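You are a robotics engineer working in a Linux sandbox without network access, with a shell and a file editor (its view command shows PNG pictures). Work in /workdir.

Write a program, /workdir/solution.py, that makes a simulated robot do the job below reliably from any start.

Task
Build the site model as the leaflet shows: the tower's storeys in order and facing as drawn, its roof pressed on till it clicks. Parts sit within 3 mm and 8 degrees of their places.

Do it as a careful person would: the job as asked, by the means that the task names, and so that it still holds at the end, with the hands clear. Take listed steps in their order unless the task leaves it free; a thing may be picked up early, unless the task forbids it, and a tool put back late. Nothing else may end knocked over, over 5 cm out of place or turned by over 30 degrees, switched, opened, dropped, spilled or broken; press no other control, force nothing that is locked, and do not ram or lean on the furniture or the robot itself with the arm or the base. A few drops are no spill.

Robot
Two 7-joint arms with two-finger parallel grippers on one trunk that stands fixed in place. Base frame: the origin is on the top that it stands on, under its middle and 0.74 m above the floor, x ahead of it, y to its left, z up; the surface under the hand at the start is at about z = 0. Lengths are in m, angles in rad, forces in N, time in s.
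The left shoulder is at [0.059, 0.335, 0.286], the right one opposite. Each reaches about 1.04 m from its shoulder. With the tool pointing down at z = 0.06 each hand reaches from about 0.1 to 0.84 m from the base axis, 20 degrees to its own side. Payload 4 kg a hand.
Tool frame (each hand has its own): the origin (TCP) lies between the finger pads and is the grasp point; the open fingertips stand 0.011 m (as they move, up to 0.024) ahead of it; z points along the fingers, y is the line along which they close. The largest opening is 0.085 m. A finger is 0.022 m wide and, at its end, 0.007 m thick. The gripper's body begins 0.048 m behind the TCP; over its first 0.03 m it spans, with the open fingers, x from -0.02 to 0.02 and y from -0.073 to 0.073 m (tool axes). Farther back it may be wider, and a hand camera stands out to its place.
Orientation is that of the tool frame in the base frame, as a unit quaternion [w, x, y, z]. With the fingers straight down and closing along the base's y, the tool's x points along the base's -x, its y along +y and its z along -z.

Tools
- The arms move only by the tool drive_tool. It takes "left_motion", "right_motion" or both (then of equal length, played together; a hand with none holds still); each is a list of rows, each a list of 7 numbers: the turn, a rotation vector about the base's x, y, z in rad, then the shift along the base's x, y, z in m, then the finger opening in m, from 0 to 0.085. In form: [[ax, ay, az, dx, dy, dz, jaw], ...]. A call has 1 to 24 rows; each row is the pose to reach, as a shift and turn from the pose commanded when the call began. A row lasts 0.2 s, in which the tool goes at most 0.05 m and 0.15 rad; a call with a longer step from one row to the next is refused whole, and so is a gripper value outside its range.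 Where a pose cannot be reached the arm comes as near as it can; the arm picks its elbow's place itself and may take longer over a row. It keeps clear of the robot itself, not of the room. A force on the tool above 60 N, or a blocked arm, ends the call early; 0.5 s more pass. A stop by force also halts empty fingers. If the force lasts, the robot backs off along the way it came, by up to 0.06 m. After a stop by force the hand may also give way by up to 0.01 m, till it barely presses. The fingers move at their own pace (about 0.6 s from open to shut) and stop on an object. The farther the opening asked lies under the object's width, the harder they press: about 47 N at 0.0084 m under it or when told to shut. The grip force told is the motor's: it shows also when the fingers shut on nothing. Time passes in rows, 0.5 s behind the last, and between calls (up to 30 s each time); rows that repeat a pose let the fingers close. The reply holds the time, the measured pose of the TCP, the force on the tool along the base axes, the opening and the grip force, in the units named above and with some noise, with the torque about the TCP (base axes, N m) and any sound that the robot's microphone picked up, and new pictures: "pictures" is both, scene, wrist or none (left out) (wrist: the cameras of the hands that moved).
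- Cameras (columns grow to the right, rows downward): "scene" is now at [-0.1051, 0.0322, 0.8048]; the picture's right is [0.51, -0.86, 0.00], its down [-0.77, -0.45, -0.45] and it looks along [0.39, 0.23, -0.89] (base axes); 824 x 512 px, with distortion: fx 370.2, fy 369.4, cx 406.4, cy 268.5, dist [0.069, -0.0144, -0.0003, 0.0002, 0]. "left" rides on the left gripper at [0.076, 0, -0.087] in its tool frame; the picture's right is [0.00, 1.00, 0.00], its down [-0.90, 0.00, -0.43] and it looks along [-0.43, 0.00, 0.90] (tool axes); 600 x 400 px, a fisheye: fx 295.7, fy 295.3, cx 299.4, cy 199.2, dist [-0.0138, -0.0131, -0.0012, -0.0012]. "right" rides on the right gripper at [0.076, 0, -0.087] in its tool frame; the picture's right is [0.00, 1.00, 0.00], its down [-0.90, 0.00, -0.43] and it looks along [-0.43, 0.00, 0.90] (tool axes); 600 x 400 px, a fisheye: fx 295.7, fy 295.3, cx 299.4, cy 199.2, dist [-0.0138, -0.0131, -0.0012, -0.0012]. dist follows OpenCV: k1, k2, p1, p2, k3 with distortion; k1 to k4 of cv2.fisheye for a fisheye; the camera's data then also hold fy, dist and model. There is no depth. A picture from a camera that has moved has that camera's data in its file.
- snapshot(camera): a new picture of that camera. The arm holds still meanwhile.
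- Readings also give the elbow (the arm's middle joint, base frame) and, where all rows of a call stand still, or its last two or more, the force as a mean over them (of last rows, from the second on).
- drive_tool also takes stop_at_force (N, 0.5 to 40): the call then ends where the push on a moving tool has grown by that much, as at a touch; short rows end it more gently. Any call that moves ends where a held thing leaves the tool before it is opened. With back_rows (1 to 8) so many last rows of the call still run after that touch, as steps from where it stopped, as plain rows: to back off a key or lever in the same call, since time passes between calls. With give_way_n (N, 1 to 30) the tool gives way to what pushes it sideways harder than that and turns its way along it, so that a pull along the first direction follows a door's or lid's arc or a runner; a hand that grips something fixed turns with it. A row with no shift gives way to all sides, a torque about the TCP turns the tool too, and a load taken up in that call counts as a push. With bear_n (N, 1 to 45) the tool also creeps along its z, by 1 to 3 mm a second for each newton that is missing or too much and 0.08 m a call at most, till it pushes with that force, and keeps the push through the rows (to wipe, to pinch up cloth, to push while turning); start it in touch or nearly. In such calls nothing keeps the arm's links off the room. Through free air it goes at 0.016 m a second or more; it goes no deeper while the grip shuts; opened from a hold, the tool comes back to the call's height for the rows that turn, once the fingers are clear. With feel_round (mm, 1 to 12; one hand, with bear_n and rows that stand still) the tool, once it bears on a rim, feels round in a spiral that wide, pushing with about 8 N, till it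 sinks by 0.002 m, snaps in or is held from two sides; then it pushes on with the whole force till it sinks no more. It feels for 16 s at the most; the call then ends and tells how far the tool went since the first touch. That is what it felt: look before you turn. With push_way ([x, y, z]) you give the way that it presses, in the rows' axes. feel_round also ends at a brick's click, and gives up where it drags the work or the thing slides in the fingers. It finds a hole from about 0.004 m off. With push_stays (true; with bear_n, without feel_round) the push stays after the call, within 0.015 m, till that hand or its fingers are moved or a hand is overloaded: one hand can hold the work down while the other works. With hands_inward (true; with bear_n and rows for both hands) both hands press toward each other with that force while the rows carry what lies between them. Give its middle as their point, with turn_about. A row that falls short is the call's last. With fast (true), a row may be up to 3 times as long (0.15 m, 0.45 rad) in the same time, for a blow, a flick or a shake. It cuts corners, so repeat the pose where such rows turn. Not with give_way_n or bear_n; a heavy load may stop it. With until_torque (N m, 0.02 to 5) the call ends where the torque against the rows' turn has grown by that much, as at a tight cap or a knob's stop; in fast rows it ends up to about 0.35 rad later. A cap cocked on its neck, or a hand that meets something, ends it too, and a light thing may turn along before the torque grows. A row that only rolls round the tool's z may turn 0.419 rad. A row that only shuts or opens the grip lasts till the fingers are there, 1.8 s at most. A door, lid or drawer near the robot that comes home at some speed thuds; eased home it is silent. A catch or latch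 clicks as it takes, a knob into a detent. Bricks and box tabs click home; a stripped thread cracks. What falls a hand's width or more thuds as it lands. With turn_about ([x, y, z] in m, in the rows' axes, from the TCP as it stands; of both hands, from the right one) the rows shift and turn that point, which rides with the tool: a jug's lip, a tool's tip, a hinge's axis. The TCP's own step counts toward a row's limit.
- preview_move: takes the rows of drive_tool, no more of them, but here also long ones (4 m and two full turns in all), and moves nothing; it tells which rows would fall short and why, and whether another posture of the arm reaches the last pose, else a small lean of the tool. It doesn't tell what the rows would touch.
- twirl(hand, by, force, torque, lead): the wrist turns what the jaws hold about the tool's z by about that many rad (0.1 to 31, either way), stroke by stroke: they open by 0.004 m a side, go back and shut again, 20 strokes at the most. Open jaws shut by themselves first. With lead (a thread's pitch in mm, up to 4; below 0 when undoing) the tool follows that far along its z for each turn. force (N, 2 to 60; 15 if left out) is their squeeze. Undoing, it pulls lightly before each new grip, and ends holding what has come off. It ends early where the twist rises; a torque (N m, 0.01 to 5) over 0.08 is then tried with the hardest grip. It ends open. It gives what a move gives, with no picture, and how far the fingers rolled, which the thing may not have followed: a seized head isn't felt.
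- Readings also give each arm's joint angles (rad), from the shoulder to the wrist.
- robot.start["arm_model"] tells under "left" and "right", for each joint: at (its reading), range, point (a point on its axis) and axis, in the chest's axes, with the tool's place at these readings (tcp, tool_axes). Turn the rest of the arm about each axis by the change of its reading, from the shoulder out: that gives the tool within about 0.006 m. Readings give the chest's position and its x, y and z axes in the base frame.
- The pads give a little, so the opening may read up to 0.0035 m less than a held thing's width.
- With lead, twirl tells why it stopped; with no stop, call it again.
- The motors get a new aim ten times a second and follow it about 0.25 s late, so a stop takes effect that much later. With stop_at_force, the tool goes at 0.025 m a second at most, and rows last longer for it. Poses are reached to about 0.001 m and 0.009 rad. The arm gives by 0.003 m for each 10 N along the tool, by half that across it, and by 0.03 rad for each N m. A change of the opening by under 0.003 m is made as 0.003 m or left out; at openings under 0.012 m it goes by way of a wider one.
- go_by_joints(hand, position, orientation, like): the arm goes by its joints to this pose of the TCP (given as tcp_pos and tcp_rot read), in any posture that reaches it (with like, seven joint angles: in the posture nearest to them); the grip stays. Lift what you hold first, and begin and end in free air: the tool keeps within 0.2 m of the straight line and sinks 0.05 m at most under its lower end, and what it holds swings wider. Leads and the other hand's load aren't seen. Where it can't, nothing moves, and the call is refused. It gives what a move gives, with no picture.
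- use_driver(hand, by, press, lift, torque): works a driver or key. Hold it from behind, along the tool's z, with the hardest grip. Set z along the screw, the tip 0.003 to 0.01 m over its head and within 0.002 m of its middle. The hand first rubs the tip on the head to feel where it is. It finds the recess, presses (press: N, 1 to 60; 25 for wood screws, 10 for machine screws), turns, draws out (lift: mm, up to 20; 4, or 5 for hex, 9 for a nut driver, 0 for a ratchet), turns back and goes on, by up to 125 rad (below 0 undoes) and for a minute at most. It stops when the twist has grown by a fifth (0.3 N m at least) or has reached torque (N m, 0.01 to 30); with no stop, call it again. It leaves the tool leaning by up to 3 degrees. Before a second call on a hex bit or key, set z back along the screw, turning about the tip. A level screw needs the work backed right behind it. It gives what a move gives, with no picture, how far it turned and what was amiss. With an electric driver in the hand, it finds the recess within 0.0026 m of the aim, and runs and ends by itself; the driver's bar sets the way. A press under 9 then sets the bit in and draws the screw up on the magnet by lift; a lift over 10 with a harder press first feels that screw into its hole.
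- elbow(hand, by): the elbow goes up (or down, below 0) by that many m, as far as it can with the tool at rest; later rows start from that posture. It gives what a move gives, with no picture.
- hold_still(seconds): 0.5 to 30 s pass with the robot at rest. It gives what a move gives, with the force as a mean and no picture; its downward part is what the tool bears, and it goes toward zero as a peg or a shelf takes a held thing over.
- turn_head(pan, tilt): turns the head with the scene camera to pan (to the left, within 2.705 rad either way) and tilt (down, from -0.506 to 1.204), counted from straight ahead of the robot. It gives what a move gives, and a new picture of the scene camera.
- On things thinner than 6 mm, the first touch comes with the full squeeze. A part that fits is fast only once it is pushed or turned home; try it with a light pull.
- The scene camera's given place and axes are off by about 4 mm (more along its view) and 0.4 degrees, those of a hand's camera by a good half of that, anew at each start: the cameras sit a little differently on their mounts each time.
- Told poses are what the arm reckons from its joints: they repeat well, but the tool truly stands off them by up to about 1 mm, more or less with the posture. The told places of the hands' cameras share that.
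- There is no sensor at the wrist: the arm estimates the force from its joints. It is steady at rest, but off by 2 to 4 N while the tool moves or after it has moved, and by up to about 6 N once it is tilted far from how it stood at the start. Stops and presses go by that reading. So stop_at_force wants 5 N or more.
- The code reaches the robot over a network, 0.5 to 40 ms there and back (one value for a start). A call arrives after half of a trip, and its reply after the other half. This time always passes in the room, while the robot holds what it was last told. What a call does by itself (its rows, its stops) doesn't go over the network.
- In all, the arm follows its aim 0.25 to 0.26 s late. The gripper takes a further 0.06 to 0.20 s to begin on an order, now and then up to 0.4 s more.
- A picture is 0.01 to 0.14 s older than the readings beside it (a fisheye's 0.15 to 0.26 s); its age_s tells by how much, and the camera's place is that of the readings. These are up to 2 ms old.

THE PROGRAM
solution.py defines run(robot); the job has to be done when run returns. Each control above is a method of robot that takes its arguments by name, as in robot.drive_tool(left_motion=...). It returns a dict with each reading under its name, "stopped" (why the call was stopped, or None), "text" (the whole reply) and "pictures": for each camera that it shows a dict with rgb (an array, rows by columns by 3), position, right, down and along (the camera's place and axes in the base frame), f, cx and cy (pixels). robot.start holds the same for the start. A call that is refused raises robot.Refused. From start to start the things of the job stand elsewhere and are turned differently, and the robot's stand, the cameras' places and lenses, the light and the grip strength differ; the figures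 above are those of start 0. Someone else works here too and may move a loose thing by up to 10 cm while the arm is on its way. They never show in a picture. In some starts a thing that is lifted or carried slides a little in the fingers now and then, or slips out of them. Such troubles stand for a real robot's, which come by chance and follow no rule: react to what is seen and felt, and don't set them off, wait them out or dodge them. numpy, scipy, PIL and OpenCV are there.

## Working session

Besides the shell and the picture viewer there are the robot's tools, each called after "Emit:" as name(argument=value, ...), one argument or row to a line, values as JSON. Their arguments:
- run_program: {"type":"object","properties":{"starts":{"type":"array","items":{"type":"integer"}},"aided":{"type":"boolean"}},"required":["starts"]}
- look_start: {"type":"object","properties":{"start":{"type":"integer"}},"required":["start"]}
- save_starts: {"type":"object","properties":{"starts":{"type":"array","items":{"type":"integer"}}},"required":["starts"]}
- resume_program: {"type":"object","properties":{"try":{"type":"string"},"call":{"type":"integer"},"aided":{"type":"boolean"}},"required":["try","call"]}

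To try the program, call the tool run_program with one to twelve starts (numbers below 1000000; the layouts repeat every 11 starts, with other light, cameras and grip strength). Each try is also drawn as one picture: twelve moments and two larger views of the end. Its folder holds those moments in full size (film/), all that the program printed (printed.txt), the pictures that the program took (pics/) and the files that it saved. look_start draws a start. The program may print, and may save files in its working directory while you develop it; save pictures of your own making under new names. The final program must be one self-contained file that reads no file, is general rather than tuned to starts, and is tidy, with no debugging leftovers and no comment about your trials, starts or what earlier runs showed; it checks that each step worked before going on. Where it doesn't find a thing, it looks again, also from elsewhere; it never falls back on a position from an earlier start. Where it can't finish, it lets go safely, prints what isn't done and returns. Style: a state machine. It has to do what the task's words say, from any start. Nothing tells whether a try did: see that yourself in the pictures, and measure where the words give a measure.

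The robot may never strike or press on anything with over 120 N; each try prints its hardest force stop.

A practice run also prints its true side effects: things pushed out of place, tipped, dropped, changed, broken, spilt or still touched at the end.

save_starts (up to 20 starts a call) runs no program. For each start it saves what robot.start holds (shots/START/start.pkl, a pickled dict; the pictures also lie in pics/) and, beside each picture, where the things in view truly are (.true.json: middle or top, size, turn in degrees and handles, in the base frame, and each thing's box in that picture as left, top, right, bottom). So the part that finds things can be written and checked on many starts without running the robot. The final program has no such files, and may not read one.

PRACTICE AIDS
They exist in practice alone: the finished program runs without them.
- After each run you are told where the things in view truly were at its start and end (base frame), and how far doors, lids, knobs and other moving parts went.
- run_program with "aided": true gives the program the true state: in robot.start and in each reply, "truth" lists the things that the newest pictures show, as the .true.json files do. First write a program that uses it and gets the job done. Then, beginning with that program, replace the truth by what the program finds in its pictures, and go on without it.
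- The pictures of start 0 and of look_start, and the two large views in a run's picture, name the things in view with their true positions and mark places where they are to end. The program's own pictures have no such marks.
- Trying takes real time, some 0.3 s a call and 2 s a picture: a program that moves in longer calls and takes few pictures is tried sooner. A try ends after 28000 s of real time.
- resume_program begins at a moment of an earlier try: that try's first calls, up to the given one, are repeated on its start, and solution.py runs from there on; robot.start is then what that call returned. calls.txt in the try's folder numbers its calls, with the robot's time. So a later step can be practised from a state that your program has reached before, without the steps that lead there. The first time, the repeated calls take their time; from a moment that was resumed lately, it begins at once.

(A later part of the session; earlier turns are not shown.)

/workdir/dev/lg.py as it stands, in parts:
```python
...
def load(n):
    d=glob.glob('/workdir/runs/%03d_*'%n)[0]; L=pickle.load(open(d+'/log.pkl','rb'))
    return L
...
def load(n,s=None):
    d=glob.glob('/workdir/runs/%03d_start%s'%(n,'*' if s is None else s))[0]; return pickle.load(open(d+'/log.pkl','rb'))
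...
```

Emit:
run_program(
  starts=[300,301,302,303,304,305,306,307,308,309,310],
  aided=false,
)

```text
start 300: the program ran to its end; ended at 533 s after 315 calls; force stops 0; side effects: none; picture: runs/042_start300/film.png
truly, at the start (base frame, m): orange storey block middle [0.466, -0.235, 0.016], turned 94.0 degrees; white storey block middle [0.247, -0.12, 0.019], turned 61.0 degrees; teal storey block middle [0.073, -0.155, 0.011], turned 89.0 degrees; white storey block middle [0.477, -0.317, 0.011], turned 78.0 degrees; blue storey block middle [0.202, 0.038, 0.017], turned 79.0 degrees; market hall middle [0.459, -0.421, 0.025], turned -139.0 degrees; planetarium dome middle [0.182, -0.639, 0.025], turned -158.0 degrees; foot bridge middle [0.349, -0.497, 0.017], turned -74.0 degrees; model tree middle [0.074, -0.407, 0.024], turned 118.0 degrees; model tree middle [0.118, -0.218, 0.024], turned 131.0 degrees; model tree middle [0.248, -0.474, 0.032], turned 157.0 degrees; tower roof middle [0.421, -0.018, 0.025], turned -120.0 degrees; site model leaflet middle [0.624, -0.519, 0.133], turned -90.0 degrees; control board leaflet middle [0.622, -0.075, 0.133], turned -90.0 degrees; model kit board middle [0.323, -0.3, 0.009], turned -90.0 degrees; site plate middle [0.286, -0.3, 0.077], turned -90.0 degrees
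truly, at the end (base frame, m): orange storey block middle [0.308, -0.244, 0.04], turned -90.0 degrees; white storey block middle [0.308, -0.254, 0.062], turned -90.0 degrees; teal storey block middle [0.308, -0.232, 0.084], turned 90.0 degrees; white storey block middle [0.308, -0.255, 0.106], turned -90.0 degrees; blue storey block middle [0.308, -0.232, 0.128], turned 90.0 degrees; market hall middle [0.332, -0.366, 0.048], turned 90.0 degrees; planetarium dome middle [0.243, -0.385, 0.05], turned 150.0 degrees; foot bridge middle [0.242, -0.304, 0.048], turned 90.0 degrees; model tree middle [0.231, -0.2, 0.053], turned -119.0 degrees; model tree middle [0.281, -0.34, 0.053], turned 162.0 degrees; model tree middle [0.23, -0.243, 0.053], turned -152.0 degrees; tower roof middle [0.308, -0.243, 0.157], turned 90.0 degrees
The model is built.

start 301: the program ran to its end; ended at 464 s after 290 calls; force stops 0; side effects: none; picture: runs/042_start301/film.png
truly, at the start (base frame, m): orange storey block middle [0.422, -0.05, 0.019], turned -33.0 degrees; white storey block middle [0.04, -0.117, 0.011], turned -36.0 degrees; teal storey block middle [0.251, -0.006, 0.019], turned 107.0 degrees; white storey block middle [0.44, -0.128, 0.019], turned 2.0 degrees; blue storey block middle [0.463, 0.041, 0.017], turned 126.0 degrees; market hall middle [0.46, -0.269, 0.025], turned 139.0 degrees; planetarium dome middle [0.369, -0.495, 0.029], turned -19.0 degrees; foot bridge middle [0.452, -0.406, 0.016], turned 1.0 degrees; model tree middle [0.118, -0.444, 0.024], turned -146.0 degrees; model tree middle [0.153, -0.24, 0.024], turned -130.0 degrees; model tree middle [0.251, -0.471, 0.032], turned 13.0 degrees; tower roof middle [0.412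, 0.14, 0.022], turned 178.0 degrees; control board leaflet middle [0.622, 0.025, 0.133], turned -90.0 degrees; site model leaflet middle [0.622, -0.425, 0.133], turned -90.0 degrees; site plate middle [0.286, -0.2, 0.077], turned -90.0 degrees; model kit board middle [0.323, -0.2, 0.009], turned -90.0 degrees
truly, at the end (base frame, m): orange storey block middle [0.308, -0.143, 0.04], turned -90.0 degrees; white storey block middle [0.308, -0.154, 0.106], turned -90.0 degrees; teal storey block middle [0.308, -0.133, 0.084], turned 90.0 degrees; white storey block middle [0.308, -0.154, 0.062], turned -90.0 degrees; blue storey block middle [0.308, -0.132, 0.128], turned 90.0 degrees; market hall middle [0.332, -0.266, 0.048], turned -90.0 degrees; planetarium dome middle [0.243, -0.285, 0.05], turned -30.0 degrees; foot bridge middle [0.241, -0.204, 0.048], turned -90.0 degrees; model tree middle [0.23, -0.101, 0.053], turned 12.0 degrees; model tree middle [0.23, -0.142, 0.053], turned -99.0 degrees; model tree middle [0.281, -0.24, 0.053], turned 65.0 degrees; tower roof middle [0.308, -0.143, 0.157], turned -90.0 degrees
The model is built.

start 302: the program ran to its end; ended at 482 s after 296 calls; force stops 0; side effects: none; picture: runs/042_start302/film.png
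truly, at the start (base frame, m): orange storey block middle [0.457, 0.38, 0.018], turned 124.0 degrees; white storey block middle [0.125, 0.468, 0.011], turned -71.0 degrees; teal storey block middle [0.264, 0.583, 0.019], turned -154.0 degrees; white storey block middle [0.342, 0.473, 0.019], turned -136.0 degrees; blue storey block middle [0.434, 0.538, 0.019], turned 44.0 degrees; market hall middle [0.417, 0.181, 0.027], turned -100.0 degrees; planetarium dome middle [0.254, -0.046, 0.026], turned -96.0 degrees; foot bridge middle [0.431, 0.085, 0.017], turned 126.0 degrees; model tree middle [0.233, 0.035, 0.032], turned 153.0 degrees; model tree middle [0.125, 0.259, 0.024], turned 124.0 degrees; model tree middle [0.166, 0.201, 0.024], turned -96.0 degrees; tower roof middle [0.38, 0.637, 0.024], turned 115.0 degrees; site model leaflet middle [0.585, 0.081, 0.133], turned -90.0 degrees; control board leaflet middle [0.622, 0.525, 0.133], turned -90.0 degrees; site plate middle [0.286, 0.3, 0.077], turned -90.0 degrees; model kit board middle [0.323, 0.3, 0.009], turned -90.0 degrees
truly, at the end (base frame, m): orange storey block middle [0.308, 0.357, 0.04], turned 90.0 degrees; white storey block middle [0.308, 0.346, 0.106], turned -90.0 degrees; teal storey block middle [0.308, 0.368, 0.084], turned 90.0 degrees; white storey block middle [0.308, 0.346, 0.062], turned -90.0 degrees; blue storey block middle [0.308, 0.368, 0.128], turned 90.0 degrees; market hall middle [0.332, 0.234, 0.048], turned -90.0 degrees; planetarium dome middle [0.243, 0.216, 0.05], turned -90.0 degrees; foot bridge middle [0.241, 0.296, 0.048], turned 90.0 degrees; model tree middle [0.23, 0.4, 0.053], turned 18.0 degrees; model tree middle [0.281, 0.261, 0.053], turned 167.0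 degrees; model tree middle [0.229, 0.358, 0.053], turned -49.0 degrees; tower roof middle [0.308, 0.357, 0.157], turned -90.0 degrees
carry_over: the part slipped out of the fingers
grip: the part is not between the fingers
The model is built.

start 303: the program ran to its end; ended at 542 s after 329 calls; force stops 0; side effects: none; picture: runs/042_start303/film.png
truly, at the start (base frame, m): orange storey block middle [0.411, 0.321, 0.019], turned 178.0 degrees; white storey block middle [0.095, 0.485, 0.011], turned 22.0 degrees; teal storey block middle [0.11, 0.414, 0.011], turned 4.0 degrees; white storey block middle [0.41, 0.469, 0.019], turned -163.0 degrees; blue storey block middle [0.317, 0.642, 0.017], turned 68.0 degrees; market hall middle [0.434, 0.25, 0.027], turned 172.0 degrees; planetarium dome middle [0.457, -0.009, 0.027], turned -17.0 degrees; foot bridge middle [0.43, 0.153, 0.017], turned 56.0 degrees; model tree middle [0.163, 0.359, 0.024], turned 122.0 degrees; model tree middle [0.142, 0.254, 0.024], turned -74.0 degrees; model tree middle [0.188, 0.065, 0.024], turned 13.0 degrees; tower roof middle [0.42, 0.562, 0.025], turned -152.0 degrees; control board leaflet middle [0.622, 0.525, 0.133], turned -90.0 degrees; site model leaflet middle [0.622, 0.075, 0.133], turned -90.0 degrees; model kit board middle [0.323, 0.3, 0.009], turned -90.0 degrees; site plate middle [0.286, 0.3, 0.077], turned -90.0 degrees
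truly, at the end (base frame, m): orange storey block middle [0.308, 0.357, 0.04], turned -90.0 degrees; white storey block middle [0.308, 0.346, 0.106], turned -90.0 degrees; teal storey block middle [0.308, 0.369, 0.084], turned 90.0 degrees; white storey block middle [0.308, 0.346, 0.062], turned -90.0 degrees; blue storey block middle [0.308, 0.368, 0.128], turned 90.0 degrees; market hall middle [0.332, 0.234, 0.048], turned 90.0 degrees; planetarium dome middle [0.242, 0.216, 0.05], turned 90.0 degrees; foot bridge middle [0.241, 0.296, 0.048], turned 89.0 degrees; model tree middle [0.23, 0.358, 0.053], turned 77.0 degrees; model tree middle [0.282, 0.26, 0.053], turned -41.0 degrees; model tree middle [0.229, 0.4, 0.053], turned 147.0 degrees; tower roof middle [0.308, 0.357, 0.157], turned 90.0 degrees
The model is built.

start 304: the program ran to its end; ended at 480 s after 293 calls; force stops 0; side effects: none; picture: runs/042_start304/film.png
truly, at the start (base frame, m): orange storey block middle [0.441, 0.32, 0.019], turned 178.0 degrees; white storey block middle [0.19, 0.561, 0.018], turned -122.0 degrees; teal storey block middle [0.216, 0.454, 0.019], turned 2.0 degrees; white storey block middle [0.299, 0.481, 0.019], turned -90.0 degrees; blue storey block middle [0.436, 0.569, 0.019], turned 111.0 degrees; market hall middle [0.455, 0.15, 0.025], turned -116.0 degrees; planetarium dome middle [0.426, 0.054, 0.029], turned -146.0 degrees; foot bridge middle [0.423, 0.239, 0.017], turned -111.0 degrees; model tree middle [0.124, 0.269, 0.024], turned -84.0 degrees; model tree middle [0.122, 0.155, 0.024], turned -6.0 degrees; model tree middle [0.038, 0.204, 0.024], turned -57.0 degrees; tower roof middle [0.363, 0.625, 0.025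], turned 25.0 degrees; site model leaflet middle [0.617, 0.083, 0.133], turned -89.0 degrees; control board leaflet middle [0.622, 0.525, 0.133], turned -90.0 degrees; site plate middle [0.286, 0.3, 0.077], turned -90.0 degrees; model kit board middle [0.323, 0.3, 0.009], turned -90.0 degrees
truly, at the end (base frame, m): orange storey block middle [0.308, 0.358, 0.04], turned -90.0 degrees; white storey block middle [0.308, 0.346, 0.106], turned -90.0 degrees; teal storey block middle [0.309, 0.368, 0.084], turned 90.0 degrees; white storey block middle [0.309, 0.346, 0.062], turned -90.0 degrees; blue storey block middle [0.308, 0.368, 0.128], turned 90.0 degrees; market hall middle [0.332, 0.234, 0.048], turned 90.0 degrees; planetarium dome middle [0.243, 0.215, 0.05], turned -150.0 degrees; foot bridge middle [0.241, 0.297, 0.048], turned -90.0 degrees; model tree middle [0.23, 0.357, 0.053], turned -128.0 degrees; model tree middle [0.231, 0.401, 0.053], turned -98.0 degrees; model tree middle [0.281, 0.261, 0.053], turned -21.0 degrees; tower roof middle [0.308, 0.357, 0.157], turned -90.0 degrees
The model is built.

start 305: the program ran to its end; ended at 563 s after 339 calls; force stops 0; side effects: none; picture: runs/042_start305/film.png
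truly, at the start (base frame, m): orange storey block middle [0.43, -0.103, 0.019], turned -92.0 degrees; white storey block middle [0.044, -0.187, 0.011], turned 14.0 degrees; teal storey block middle [0.238, -0.057, 0.019], turned -88.0 degrees; white storey block middle [0.466, -0.175, 0.016], turned -13.0 degrees; blue storey block middle [0.323, -0.049, 0.019], turned 71.0 degrees; market hall middle [0.478, -0.372, 0.019], turned 88.0 degrees; planetarium dome middle [0.354, -0.622, 0.029], turned -109.0 degrees; foot bridge middle [0.414, -0.46, 0.017], turned -156.0 degrees; model tree middle [0.14, -0.312, 0.024], turned -12.0 degrees; model tree middle [0.201, -0.493, 0.032], turned 177.0 degrees; model tree middle [0.277, -0.575, 0.032], turned 73.0 degrees; tower roof middle [0.406, 0.01, 0.025], turned 107.0 degrees; control board leaflet middle [0.622, -0.075, 0.133], turned -90.0 degrees; site model leaflet middle [0.618, -0.557, 0.133], turned -89.0 degrees; model kit board middle [0.323, -0.3, 0.009], turned -90.0 degrees; site plate middle [0.286, -0.3, 0.077], turned -90.0 degrees
truly, at the end (base frame, m): orange storey block middle [0.309, -0.244, 0.04], turned 90.0 degrees; white storey block middle [0.308, -0.254, 0.106], turned -90.0 degrees; teal storey block middle [0.308, -0.233, 0.084], turned 90.0 degrees; white storey block middle [0.309, -0.254, 0.062], turned -90.0 degrees; blue storey block middle [0.308, -0.233, 0.128], turned 90.0 degrees; market hall middle [0.332, -0.367, 0.048], turned 90.0 degrees; planetarium dome middle [0.242, -0.385, 0.05], turned -150.0 degrees; foot bridge middle [0.241, -0.305, 0.048], turned 90.0 degrees; model tree middle [0.28, -0.34, 0.053], turned 113.0 degrees; model tree middle [0.23, -0.242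, 0.053], turned -124.0 degrees; model tree middle [0.23, -0.201, 0.053], turned 59.0 degrees; tower roof middle [0.308, -0.243, 0.157], turned 90.0 degrees
The model is built.

start 306: the program ran to its end; ended at 479 s after 291 calls; force stops 0; side effects: none; picture: runs/042_start306/film.png
truly, at the start (base frame, m): orange storey block middle [0.388, -0.082, 0.019], turned -73.0 degrees; white storey block middle [0.118, -0.213, 0.011], turned -83.0 degrees; teal storey block middle [0.227, -0.119, 0.019], turned -90.0 degrees; white storey block middle [0.466, -0.207, 0.016], turned -69.0 degrees; blue storey block middle [0.302, -0.039, 0.019], turned 173.0 degrees; market hall middle [0.359, -0.512, 0.027], turned 155.0 degrees; planetarium dome middle [0.285, -0.601, 0.029], turned -47.0 degrees; foot bridge middle [0.447, -0.405, 0.017], turned 98.0 degrees; model tree middle [0.117, -0.394, 0.024], turned -21.0 degrees; model tree middle [0.15, -0.323, 0.024], turned 111.0 degrees; model tree middle [0.269, -0.52, 0.032], turned 107.0 degrees; tower roof middle [0.401, 0.006, 0.025], turned 100.0 degrees; site model leaflet middle [0.615, -0.547, 0.133], turned -89.0 degrees; control board leaflet middle [0.622, -0.075, 0.133], turned -90.0 degrees; model kit board middle [0.323, -0.3, 0.009], turned -90.0 degrees; site plate middle [0.286, -0.3, 0.077], turned -90.0 degrees
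truly, at the end (base frame, m): orange storey block middle [0.308, -0.243, 0.04], turned -90.0 degrees; white storey block middle [0.308, -0.254, 0.106], turned -90.0 degrees; teal storey block middle [0.308, -0.233, 0.084], turned 90.0 degrees; white storey block middle [0.308, -0.255, 0.062], turned -90.0 degrees; blue storey block middle [0.308, -0.232, 0.128], turned 90.0 degrees; market hall middle [0.332, -0.366, 0.048], turned -90.0 degrees; planetarium dome middle [0.243, -0.385, 0.05], turned -90.0 degrees; foot bridge middle [0.241, -0.304, 0.048], turned 90.0 degrees; model tree middle [0.23, -0.199, 0.053], turned 112.0 degrees; model tree middle [0.281, -0.341, 0.053], turned -122.0 degrees; model tree middle [0.23, -0.242, 0.053], turned 153.0 degrees; tower roof middle [0.308, -0.243, 0.157], turned 90.0 degrees
The model is built.

start 307: the program ran to its end; ended at 524 s after 318 calls; force stops 0; side effects: none; picture: runs/042_start307/film.png
truly, at the start (base frame, m): orange storey block middle [0.371, -0.177, 0.019], turned -149.0 degrees; white storey block middle [0.089, -0.189, 0.011], turned 123.0 degrees; teal storey block middle [0.036, -0.115, 0.011], turned -179.0 degrees; white storey block middle [0.384, -0.28, 0.019], turned -65.0 degrees; blue storey block middle [0.222, -0.036, 0.019], turned 27.0 degrees; market hall middle [0.262, -0.548, 0.027], turned 124.0 degrees; planetarium dome middle [0.235, -0.693, 0.026], turned 17.0 degrees; foot bridge middle [0.406, -0.544, 0.015], turned -9.0 degrees; model tree middle [0.107, -0.262, 0.024], turned 100.0 degrees; model tree middle [0.196, -0.552, 0.032], turned -135.0 degrees; model tree middle [0.212, -0.624, 0.032], turned 170.0 degrees; tower roof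 middle [0.317, -0.028, 0.025], turned -123.0 degrees; site model leaflet middle [0.556, -0.581, 0.133], turned -90.0 degrees; control board leaflet middle [0.572, -0.125, 0.133], turned -90.0 degrees; model kit board middle [0.273, -0.35, 0.009], turned -90.0 degrees; site plate middle [0.236, -0.35, 0.077], turned -90.0 degrees
truly, at the end (base frame, m): orange storey block middle [0.258, -0.293, 0.04], turned 90.0 degrees; white storey block middle [0.258, -0.304, 0.106], turned -90.0 degrees; teal storey block middle [0.258, -0.283, 0.084], turned 90.0 degrees; white storey block middle [0.258, -0.305, 0.062], turned -90.0 degrees; blue storey block middle [0.258, -0.282, 0.128], turned 90.0 degrees; market hall middle [0.282, -0.417, 0.048], turned 90.0 degrees; planetarium dome middle [0.193, -0.435, 0.05], turned -60.0 degrees; foot bridge middle [0.191, -0.355, 0.048], turned -90.0 degrees; model tree middle [0.232, -0.39, 0.053], turned 90.0 degrees; model tree middle [0.18, -0.293, 0.053], turned -134.0 degrees; model tree middle [0.18, -0.251, 0.053], turned 25.0 degrees; tower roof middle [0.258, -0.293, 0.157], turned 90.0 degrees; drop off tray middle [0.458, 0.27, 0.03], turned -90.0 degrees
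carry_over: the part slipped out of the fingers
The model is built.

start 308: the program ran to its end; ended at 469 s after 278 calls; force stops 0; side effects: none; picture: runs/042_start308/film.png
truly, at the start (base frame, m): orange storey block middle [0.454, 0.495, 0.018], turned -25.0 degrees; white storey block middle [0.038, 0.484, 0.011], turned 36.0 degrees; teal storey block middle [0.14, 0.466, 0.011], turned -33.0 degrees; white storey block middle [0.292, 0.484, 0.019], turned 8.0 degrees; blue storey block middle [0.358, 0.645, 0.017], turned -61.0 degrees; market hall middle [0.419, 0.177, 0.027], turned 14.0 degrees; planetarium dome middle [0.181, -0.014, 0.026], turned -174.0 degrees; foot bridge middle [0.414, 0.329, 0.017], turned -85.0 degrees; model tree middle [0.218, 0.095, 0.032], turned -82.0 degrees; model tree middle [0.111, 0.169, 0.024], turned 159.0 degrees; model tree middle [0.158, 0.088, 0.024], turned 121.0 degrees; tower roof middle [0.229, 0.621, 0.025], turned 172.0 degrees; site model leaflet middle [0.602, 0.044, 0.133], turned -88.0 degrees; control board leaflet middle [0.622, 0.525, 0.133], turned -90.0 degrees; site plate middle [0.286, 0.3, 0.077], turned -90.0 degrees; model kit board middle [0.323, 0.3, 0.009], turned -90.0 degrees
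truly, at the end (base frame, m): orange storey block middle [0.308, 0.357, 0.04], turned 90.0 degrees; white storey block middle [0.308, 0.346, 0.106], turned -90.0 degrees; teal storey block middle [0.308, 0.368, 0.084], turned 90.0 degrees; white storey block middle [0.308, 0.346, 0.062], turned -90.0 degrees; blue storey block middle [0.308, 0.368, 0.128], turned 90.0 degrees; market hall middle [0.332, 0.234, 0.048], turned -90.0 degrees; planetarium dome middle [0.243, 0.215, 0.05], turned 150.0 degrees; foot bridge middle [0.241, 0.296, 0.048], turned -90.0 degrees; model tree middle [0.231, 0.4, 0.053], turned 128.0 degrees; model tree middle [0.281, 0.26, 0.053], turned -171.0 degrees; model tree middle [0.23, 0.358, 0.053], turned -8.0 degrees; tower roof middle [0.308, 0.357, 0.157], turned 90.0 degrees
The model is built.

start 309: the program ran to its end; ended at 460 s after 278 calls; force stops 0; side effects: none; picture: runs/042_start309/film.png
truly, at the start (base frame, m): orange storey block middle [0.446, 0.342, 0.019], turned 109.0 degrees; white storey block middle [0.191, 0.508, 0.018], turned -79.0 degrees; teal storey block middle [0.07, 0.437, 0.011], turned -29.0 degrees; white storey block middle [0.369, 0.511, 0.019], turned 45.0 degrees; blue storey block middle [0.273, 0.623, 0.019], turned 136.0 degrees; market hall middle [0.471, 0.235, 0.023], turned -12.0 degrees; planetarium dome middle [0.42, -0.044, 0.026], turned -154.0 degrees; foot bridge middle [0.457, 0.11, 0.015], turned -37.0 degrees; model tree middle [0.236, 0.034, 0.032], turned -139.0 degrees; model tree middle [0.115, 0.259, 0.024], turned 105.0 degrees; model tree middle [0.153, 0.178, 0.024], turned 4.0 degrees; tower roof middle [0.436, 0.639, 0.023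], turned 133.0 degrees; site model leaflet middle [0.622, 0.075, 0.133], turned -90.0 degrees; control board leaflet middle [0.622, 0.525, 0.133], turned -90.0 degrees; site plate middle [0.286, 0.3, 0.077], turned -90.0 degrees; model kit board middle [0.323, 0.3, 0.009], turned -90.0 degrees
truly, at the end (base frame, m): orange storey block middle [0.308, 0.357, 0.04], turned 90.0 degrees; white storey block middle [0.308, 0.346, 0.106], turned -90.0 degrees; teal storey block middle [0.308, 0.368, 0.084], turned 91.0 degrees; white storey block middle [0.308, 0.346, 0.062], turned -90.0 degrees; blue storey block middle [0.308, 0.368, 0.128], turned 90.0 degrees; market hall middle [0.332, 0.234, 0.048], turned 90.0 degrees; planetarium dome middle [0.243, 0.215, 0.05], turned 90.0 degrees; foot bridge middle [0.241, 0.296, 0.048], turned 90.0 degrees; model tree middle [0.23, 0.401, 0.053], turned 101.0 degrees; model tree middle [0.23, 0.358, 0.053], turned 66.0 degrees; model tree middle [0.281, 0.261, 0.053], turned 23.0 degrees; tower roof middle [0.308, 0.357, 0.157], turned -90.0 degrees
The model is built.

start 310: the program ran to its end; ended at 552 s after 339 calls; force stops 0; side effects: none; picture: runs/042_start310/film.png
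truly, at the start (base frame, m): orange storey block middle [0.329, -0.168, 0.019], turned -90.0 degrees; white storey block middle [0.23, -0.145, 0.019], turned -47.0 degrees; teal storey block middle [0.01, -0.168, 0.011], turned 127.0 degrees; white storey block middle [0.406, -0.159, 0.017], turned 71.0 degrees; blue storey block middle [0.374, -0.035, 0.019], turned -90.0 degrees; market hall middle [0.376, -0.316, 0.027], turned 3.0 degrees; planetarium dome middle [0.356, -0.636, 0.029], turned -162.0 degrees; foot bridge middle [0.387, -0.392, 0.017], turned 28.0 degrees; model tree middle [0.062, -0.494, 0.024], turned 102.0 degrees; model tree middle [0.17, -0.589, 0.032], turned 141.0 degrees; model tree middle [-0.02, -0.429, 0.024], turned 134.0 degrees; tower roof middle [0.183, -0.002, 0.021], turned -94.0 degrees; site model leaflet middle [0.559, -0.599, 0.133], turned -86.0 degrees; control board leaflet middle [0.572, -0.125, 0.133], turned -90.0 degrees; drop off tray middle [0.458, 0.27, 0.03], turned -90.0 degrees; model kit board middle [0.273, -0.35, 0.009], turned -90.0 degrees
truly, at the end (base frame, m): orange storey block middle [0.258, -0.293, 0.04], turned -90.0 degrees; white storey block middle [0.258, -0.304, 0.106], turned -90.0 degrees; teal storey block middle [0.258, -0.282, 0.084], turned 90.0 degrees; white storey block middle [0.258, -0.304, 0.062], turned -90.0 degrees; blue storey block middle [0.258, -0.283, 0.128], turned 90.0 degrees; market hall middle [0.282, -0.416, 0.048], turned -90.0 degrees; planetarium dome middle [0.193, -0.435, 0.05], turned 90.0 degrees; foot bridge middle [0.191, -0.354, 0.048], turned 90.0 degrees; model tree middle [0.18, -0.25, 0.053], turned -138.0 degrees; model tree middle [0.181,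 -0.292, 0.053], turned -6.0 degrees; model tree middle [0.231, -0.391, 0.053], turned -116.0 degrees; tower roof middle [0.258, -0.293, 0.157], turned -89.0 degrees; drop off tray middle [0.458, 0.27, 0.03], turned -90.0 degrees
the purple part is not where it was
carry_over: the part slipped out of the fingers
carry_over: the part slipped out of the fingers
The model is built.
```

View /workdir/runs/042_start310/film.png

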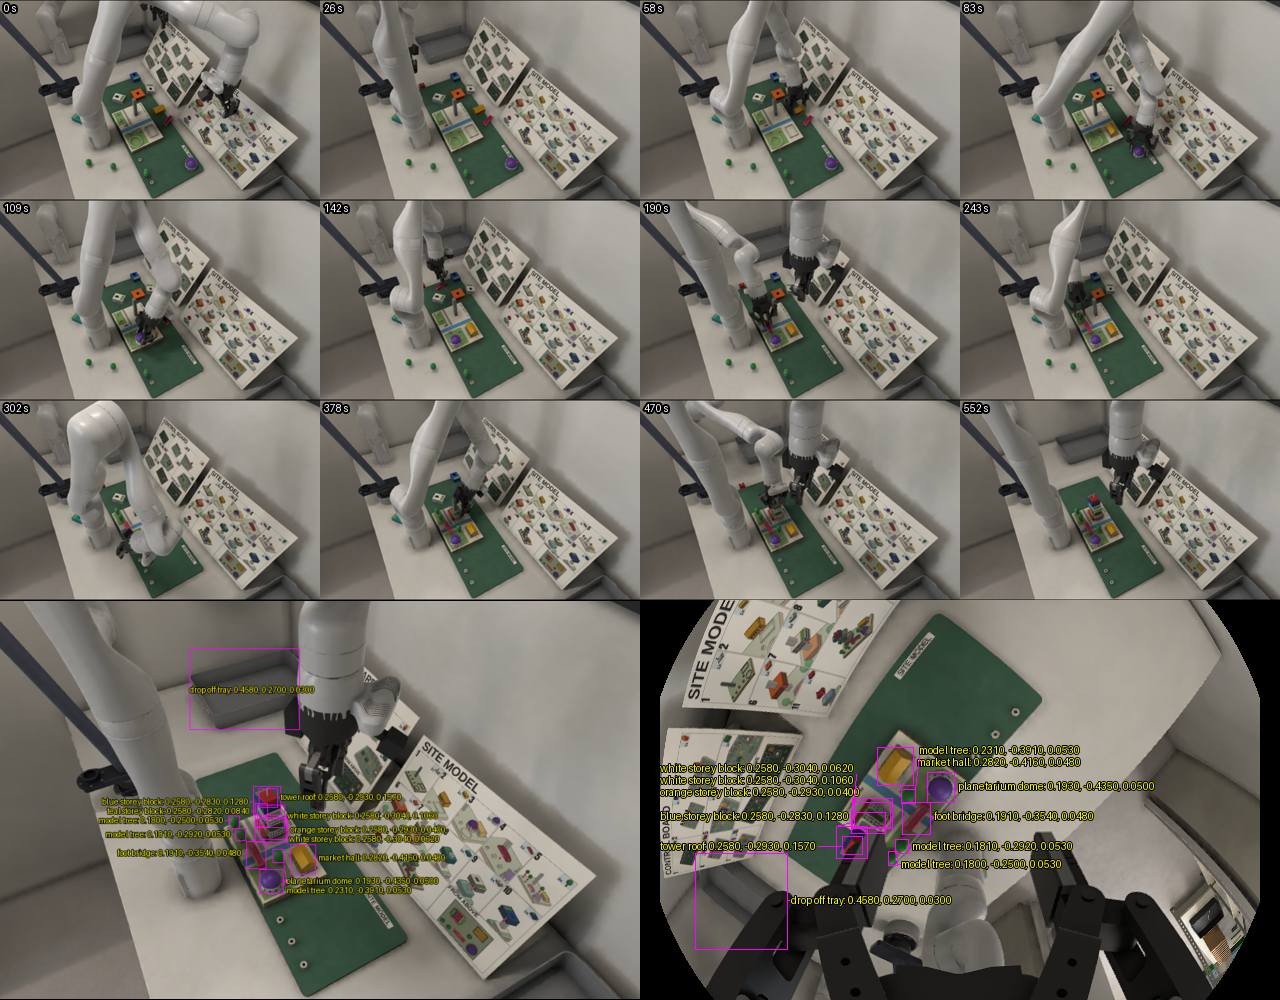

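View /workdir/runs/042_start302/film.png

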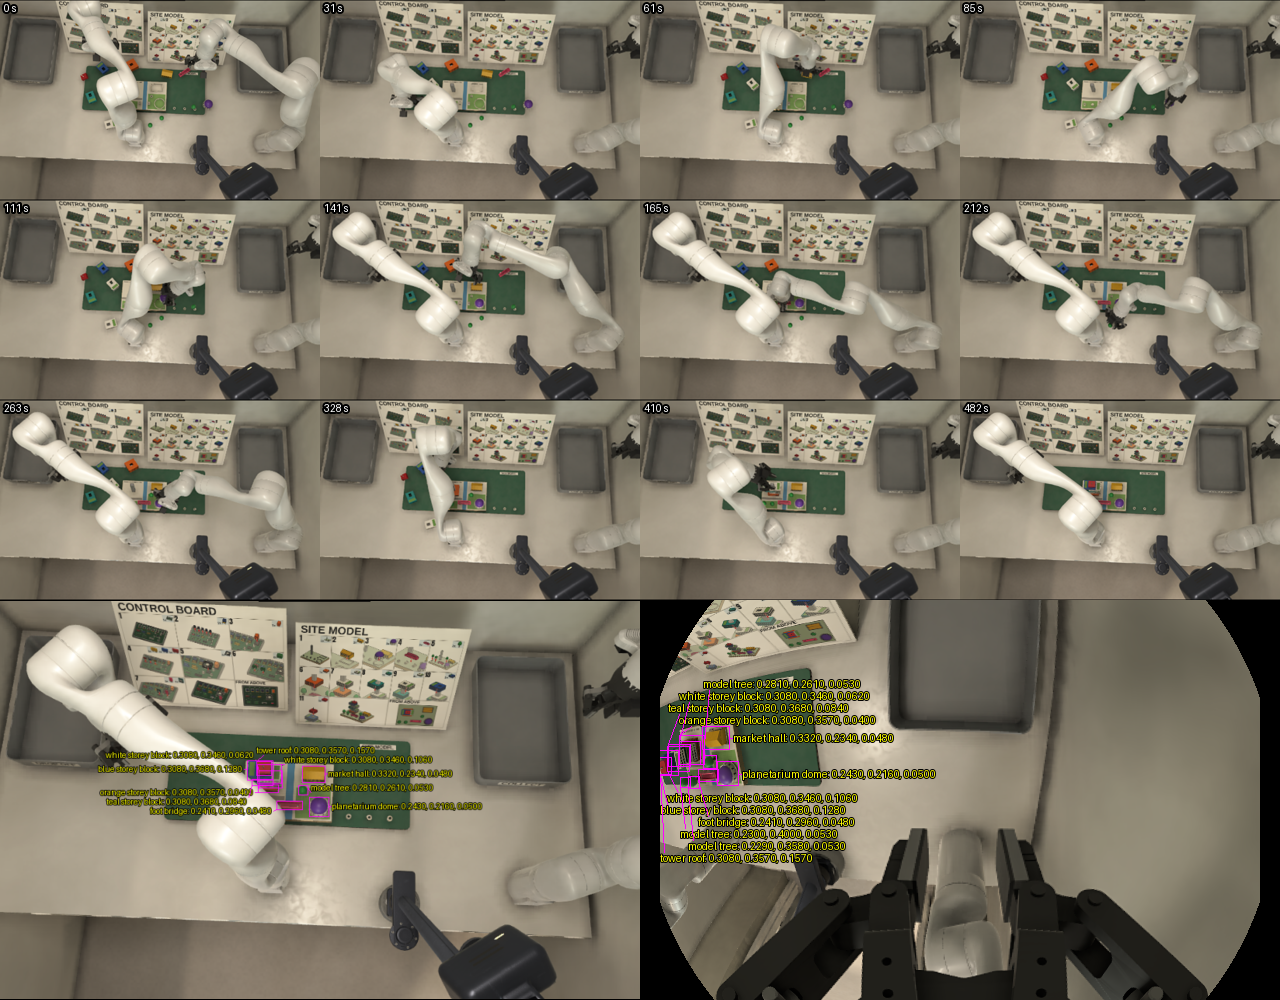

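```bash
cd /workdir; ls v | head -80; ls runs/042_start302/film; grep -n "def make_kinds" -A62 solution.py
```

```text
a.png
b.png
c.png
ex.png
fb.png
ped.png
sc0.png
sc1.png
sc2.png
00_0s.png
01_31s.png
02_61s.png
03_85s.png
04_111s.png
05_141s.png
06_165s.png
07_212s.png
08_263s.png
09_328s.png
10_410s.png
11_482s.png
728:def make_kinds():
729-    """The kit's kinds of parts, by name."""
730-    def storey(colour, width=42, hole=-11.05, terrace=True):
731-        return Kind(colour, storey_shape(colour, width, hole, terrace),
732-                    Blocks.of((-29, 29), (-width / 2, width / 2), (0, 22)),
733-                    [(Y, 0, width, 28, 1, 21), (X, 0, 58, width / 2 - 1, 1, 21),
734-                     (Z, 11, 22, 28, 1 - width / 2, width / 2 - 1)],
735-                    1 if terrace else 2, [X, -X, Y, -Y, -Z])
736-
737-    return {
738-        'hall': Kind('yellow', hall_shape(),
739-                     Blocks.of((-29, 29), (-18, 18), (0, 23)) + Blocks.of((-29, 29), (-14, 14), (9, 37), 8),
740-                     [(Y, 0, 36, 28, 1, 22), (X, 0, 58, 14, 1, 26)], 2, [X, Y, (0, 14, -18)]),
741-        'dome': Kind('purple', dome_shape(),
742-                     Blocks.of((-25, 25), (-25, 25), (-9, 41), 25) + Blocks.of((-19, 19), (-19, 19), (0, 20)),
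743-                     [(Y, 0, 50, 0, 1, 20)], 12, [X, (1, 0, -1), -Z]),
744-        'bridge': Kind('pink', bridge_shape(), Blocks.of((-35, 35), (-9, 9), (0, 17)),
745-                       [(Y, 0, 18, 24, 1, 15), (X, 0, 70, 8, 0, 9)], 2, [Y, -Z]),
746-        'tree': Kind('green', tree_shape(),
747-                     Blocks.of((-12, 12), (-12, 12), (17, 48), 11) + Blocks.of((-3, 3), (-3, 3), (0, 20), 1),
748-                     [(Y, 0, 24, 0, 24, 35), (Y, 0, 6, 0, 1, 8)], 24,
749-                     [(1, 0, rise) for rise in (0, 0.37, -0.45, -0.85, -1.5)], least_view=48, steady=False),
750-        'orange storey': storey('orange', 58, 0, False), 'white storey': storey('white'),
751-        'teal storey': storey('teal'), 'blue storey': storey('blue'),
752-        'roof': Kind('red', roof_shape(),
753-                     Blocks.of((-17, 17), (-15, 15), (0, 15)) + Blocks.of((-2, 2), (-2, 2), (15, 34)),
754-                     [(Y, 0, 30, 16, 1, 14), (X, 0, 34, 14, 1, 14)], 2, [X, Y, (19, 0, -16), (0, 19, -14)])}
755-
756-
757-class Place:
758-    """Where a part belongs on the plate, and how far above that (entry, mm) it first meets its seat.
759-
760-    Below the height inside, it has surely passed the rim. The roof stays proud of its place till it is pressed.
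761-    """
762-
763-    FLOOR = 1.0
764-
765-    def __init__(self, kind, at, z, bearing, entry, hole=0.0):
766-        axes = turn(Z * bearing * DEG)
767-        self.kind, self.entry, self.inside = kind, entry * MM, max(entry - 5, 0.6 * entry) * MM
768-        self.proud = 2 * MM * (kind == 'roof')
769-        self.pose = frame((np.r_[at, z + self.FLOOR] - axes @ X * hole) * MM, axes)
770-
771-
772-def leaflet_steps():
773-    """The leaflet's steps in order; the places within one step may be filled in any order."""
774-    tower = [('orange storey', 90, 0), ('white storey', -90, -11.05), ('teal storey', 90, -11.05),
775-             ('white storey', -90, -11.05), ('blue storey', 90, -11.05), ('roof', 90, 0)]
776-    return ([[Place('hall', HALL_SEAT, 0, 90, SEAT_TOP)], [Place('dome', DOME_RING, 0, 0, SEAT_TOP)],
777-             [Place('bridge', np.mean(ABUTMENTS, 0), ABUTMENT_TOP, 90, PEG_TOP - ABUTMENT_TOP)],
778-             [Place('tree', at, -0.5, 0, SOCKET_TOP + 0.5) for at in SOCKETS]]
779-            + [[Place(kind, CORE, 22 * level, bearing, CORE_TOP - 22 * level, hole)]
780-               for level, (kind, bearing, hole) in enumerate(tower)])
781-
782-
783-def plate_blocks():
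784-    """The plate with all that is fixed on it, in its own frame."""
785-    def stud(at, half_x, half_y, top):
786-        return Blocks.of((at[0] - half_x, at[0] + half_x), (at[1] - half_y, at[1] + half_y), (-5, top))
787-
788-    blocks = (Blocks.of((-80, 80), (-120, 120), (-PLATE_SIZE[2], 0)) + stud(CORE, 7, 9, CORE_TOP)
789-              + stud(HALL_SEAT, 21.5, 32.5, SEAT_TOP) + stud(DOME_RING, 28, 28, SEAT_TOP))
790-    for at in SOCKETS:
```

```bash
cd /workdir && cat runs/042_start302/printed.txt; ls runs/042_start302 runs/042_start302/pics | head -24; cat runs/042_start302/pics/$(ls runs/042_start302/pics | grep json | tail -1); for s in 300 301 302 303 304 305 306 307 308 309 310; do echo "$s: $(tr '\n' '|' < runs/042_start$s/printed.txt)"; done; cmp solution.py runs/042_start305/solution.py && echo same
```

```text
carry_over: the part slipped out of the fingers
grip: the part is not between the fingers
The model is built.
runs/042_start302:
calls.txt
film
film.png
pics
printed.txt
solution.py

runs/042_start302/pics:
000_left.json
000_left.png
000_right.json
000_right.png
000_scene.json
000_scene.png
009_left.json
009_left.png
012_left.json
012_left.png
015_left.json
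015_left.png
018_left.json
018_left.png
020_left.json
{"position": [0.2825, 0.2885, 0.3477], "right": [-0.9655, 0.2605, -0.0025], "down": [0.2555, 0.949, 0.1848], "along": [0.0505, 0.1777, -0.9828], "f": 295.7, "cx": 299.4, "cy": 199.2, "fy": 295.3, "dist": [-0.0138, -0.0131, -0.0012, -0.0012], "model": "fisheye", "age_s": 0.221}300: The model is built.|
301: The model is built.|
302: carry_over: the part slipped out of the fingers|grip: the part is not between the fingers|The model is built.|
303: The model is built.|
304: The model is built.|
305: The model is built.|
306: The model is built.|
307: carry_over: the part slipped out of the fingers|The model is built.|
308: The model is built.|
309: The model is built.|
310: the purple part is not where it was|carry_over: the part slipped out of the fingers|carry_over: the part slipped out of the fingers|The model is built.|
same
```

```bash
cd /workdir && cat > /tmp/c.py <<'E'
import json,glob,cv2,numpy as np
lf={300:(.624,-.519,-90),301:(.622,-.425,-90),302:(.585,.081,-90),303:(.622,.075,-90),304:(.617,.083,-89),305:(.618,-.557,-89),306:(.615,-.547,-89),307:(.556,-.581,-90),308:(.602,.044,-88),309:(.622,.075,-90),310:(.559,-.599,-86)}
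pl={300:(.286,-.3),301:(.286,-.2),302:(.286,.3),303:(.286,.3),304:(.286,.3),305:(.286,-.3),306:(.286,-.3),307:(.236,-.35),308:(.286,.3),309:(.286,.3),310:(.236,-.35)}
def proj(c,P):
    R=np.array([c['right'],c['down'],c['along']]); Q=(P-c['position'])@R.T
    r=np.hypot(Q[...,0],Q[...,1]); th=np.arctan2(r,Q[...,2]); k=c['dist']
    d=th*(1+k[0]*th**2+k[1]*th**4+k[2]*th**6+k[3]*th**8)
    return np.stack([c['f']*d*Q[...,0]/r+c['cx'],c['fy']*d*Q[...,1]/r+c['cy']],-1),th
def lookat(c,img,T,half,size):
    e=np.array(c['position']); a=T-e; dist=np.linalg.norm(a); a/=dist
    r=np.cross(a,[1,0,.6]); r/=np.linalg.norm(r); d=np.cross(a,r)
    u,v=np.meshgrid(np.linspace(-half[0],half[0],size[0]),np.linspace(-half[1],half[1],size[1]))
    P=T+u[...,None]*r+v[...,None]*d
    uv,_=proj(c,P); o=cv2.remap(img,uv[...,0].astype('f4'),uv[...,1].astype('f4'),cv2.INTER_CUBIC)
    return np.clip(o*(240/np.percentile(o,98)),0,255).astype('u1')
rows=[]
for s in (301,302,307,310):
    fs=[f for f in sorted(glob.glob(f'runs/042_start{s}/pics/*.json')) if 'scene' not in f]
    T=np.array([lf[s][0],lf[s][1],.133]); best=None
    for f in fs:
        c=json.load(open(f)); C=T+np.array([(dx*.07,dy*.2,dx*.12) for dx in (-1,1) for dy in (-1,1)])
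        uv,th=proj(c,C); ins=((uv[:,0]>30)&(uv[:,0]<570)&(uv[:,1]>0)&(uv[:,1]<300)&(th<1.1)).sum()
        sc=ins-np.linalg.norm(T-c['position'])
        if best is None or sc>best[0]: best=(sc,f,c)
    a=lookat(best[2],cv2.imread(best[1][:-4]+'png'),T,(.23,.16),(640,440))
    f=fs[-1]; c=json.load(open(f))
    b=lookat(c,cv2.imread(f[:-4]+'png'),np.array([*pl[s],.08]),(.14,.11),(560,440))
    cv2.putText(a,str(s),(5,20),0,.7,(0,0,255),2)
    rows.append(np.hstack([a,b]))
cv2.imwrite('v/a.png',np.vstack(rows))
E
python3 /tmp/c.py
```

```text
(no output)
```

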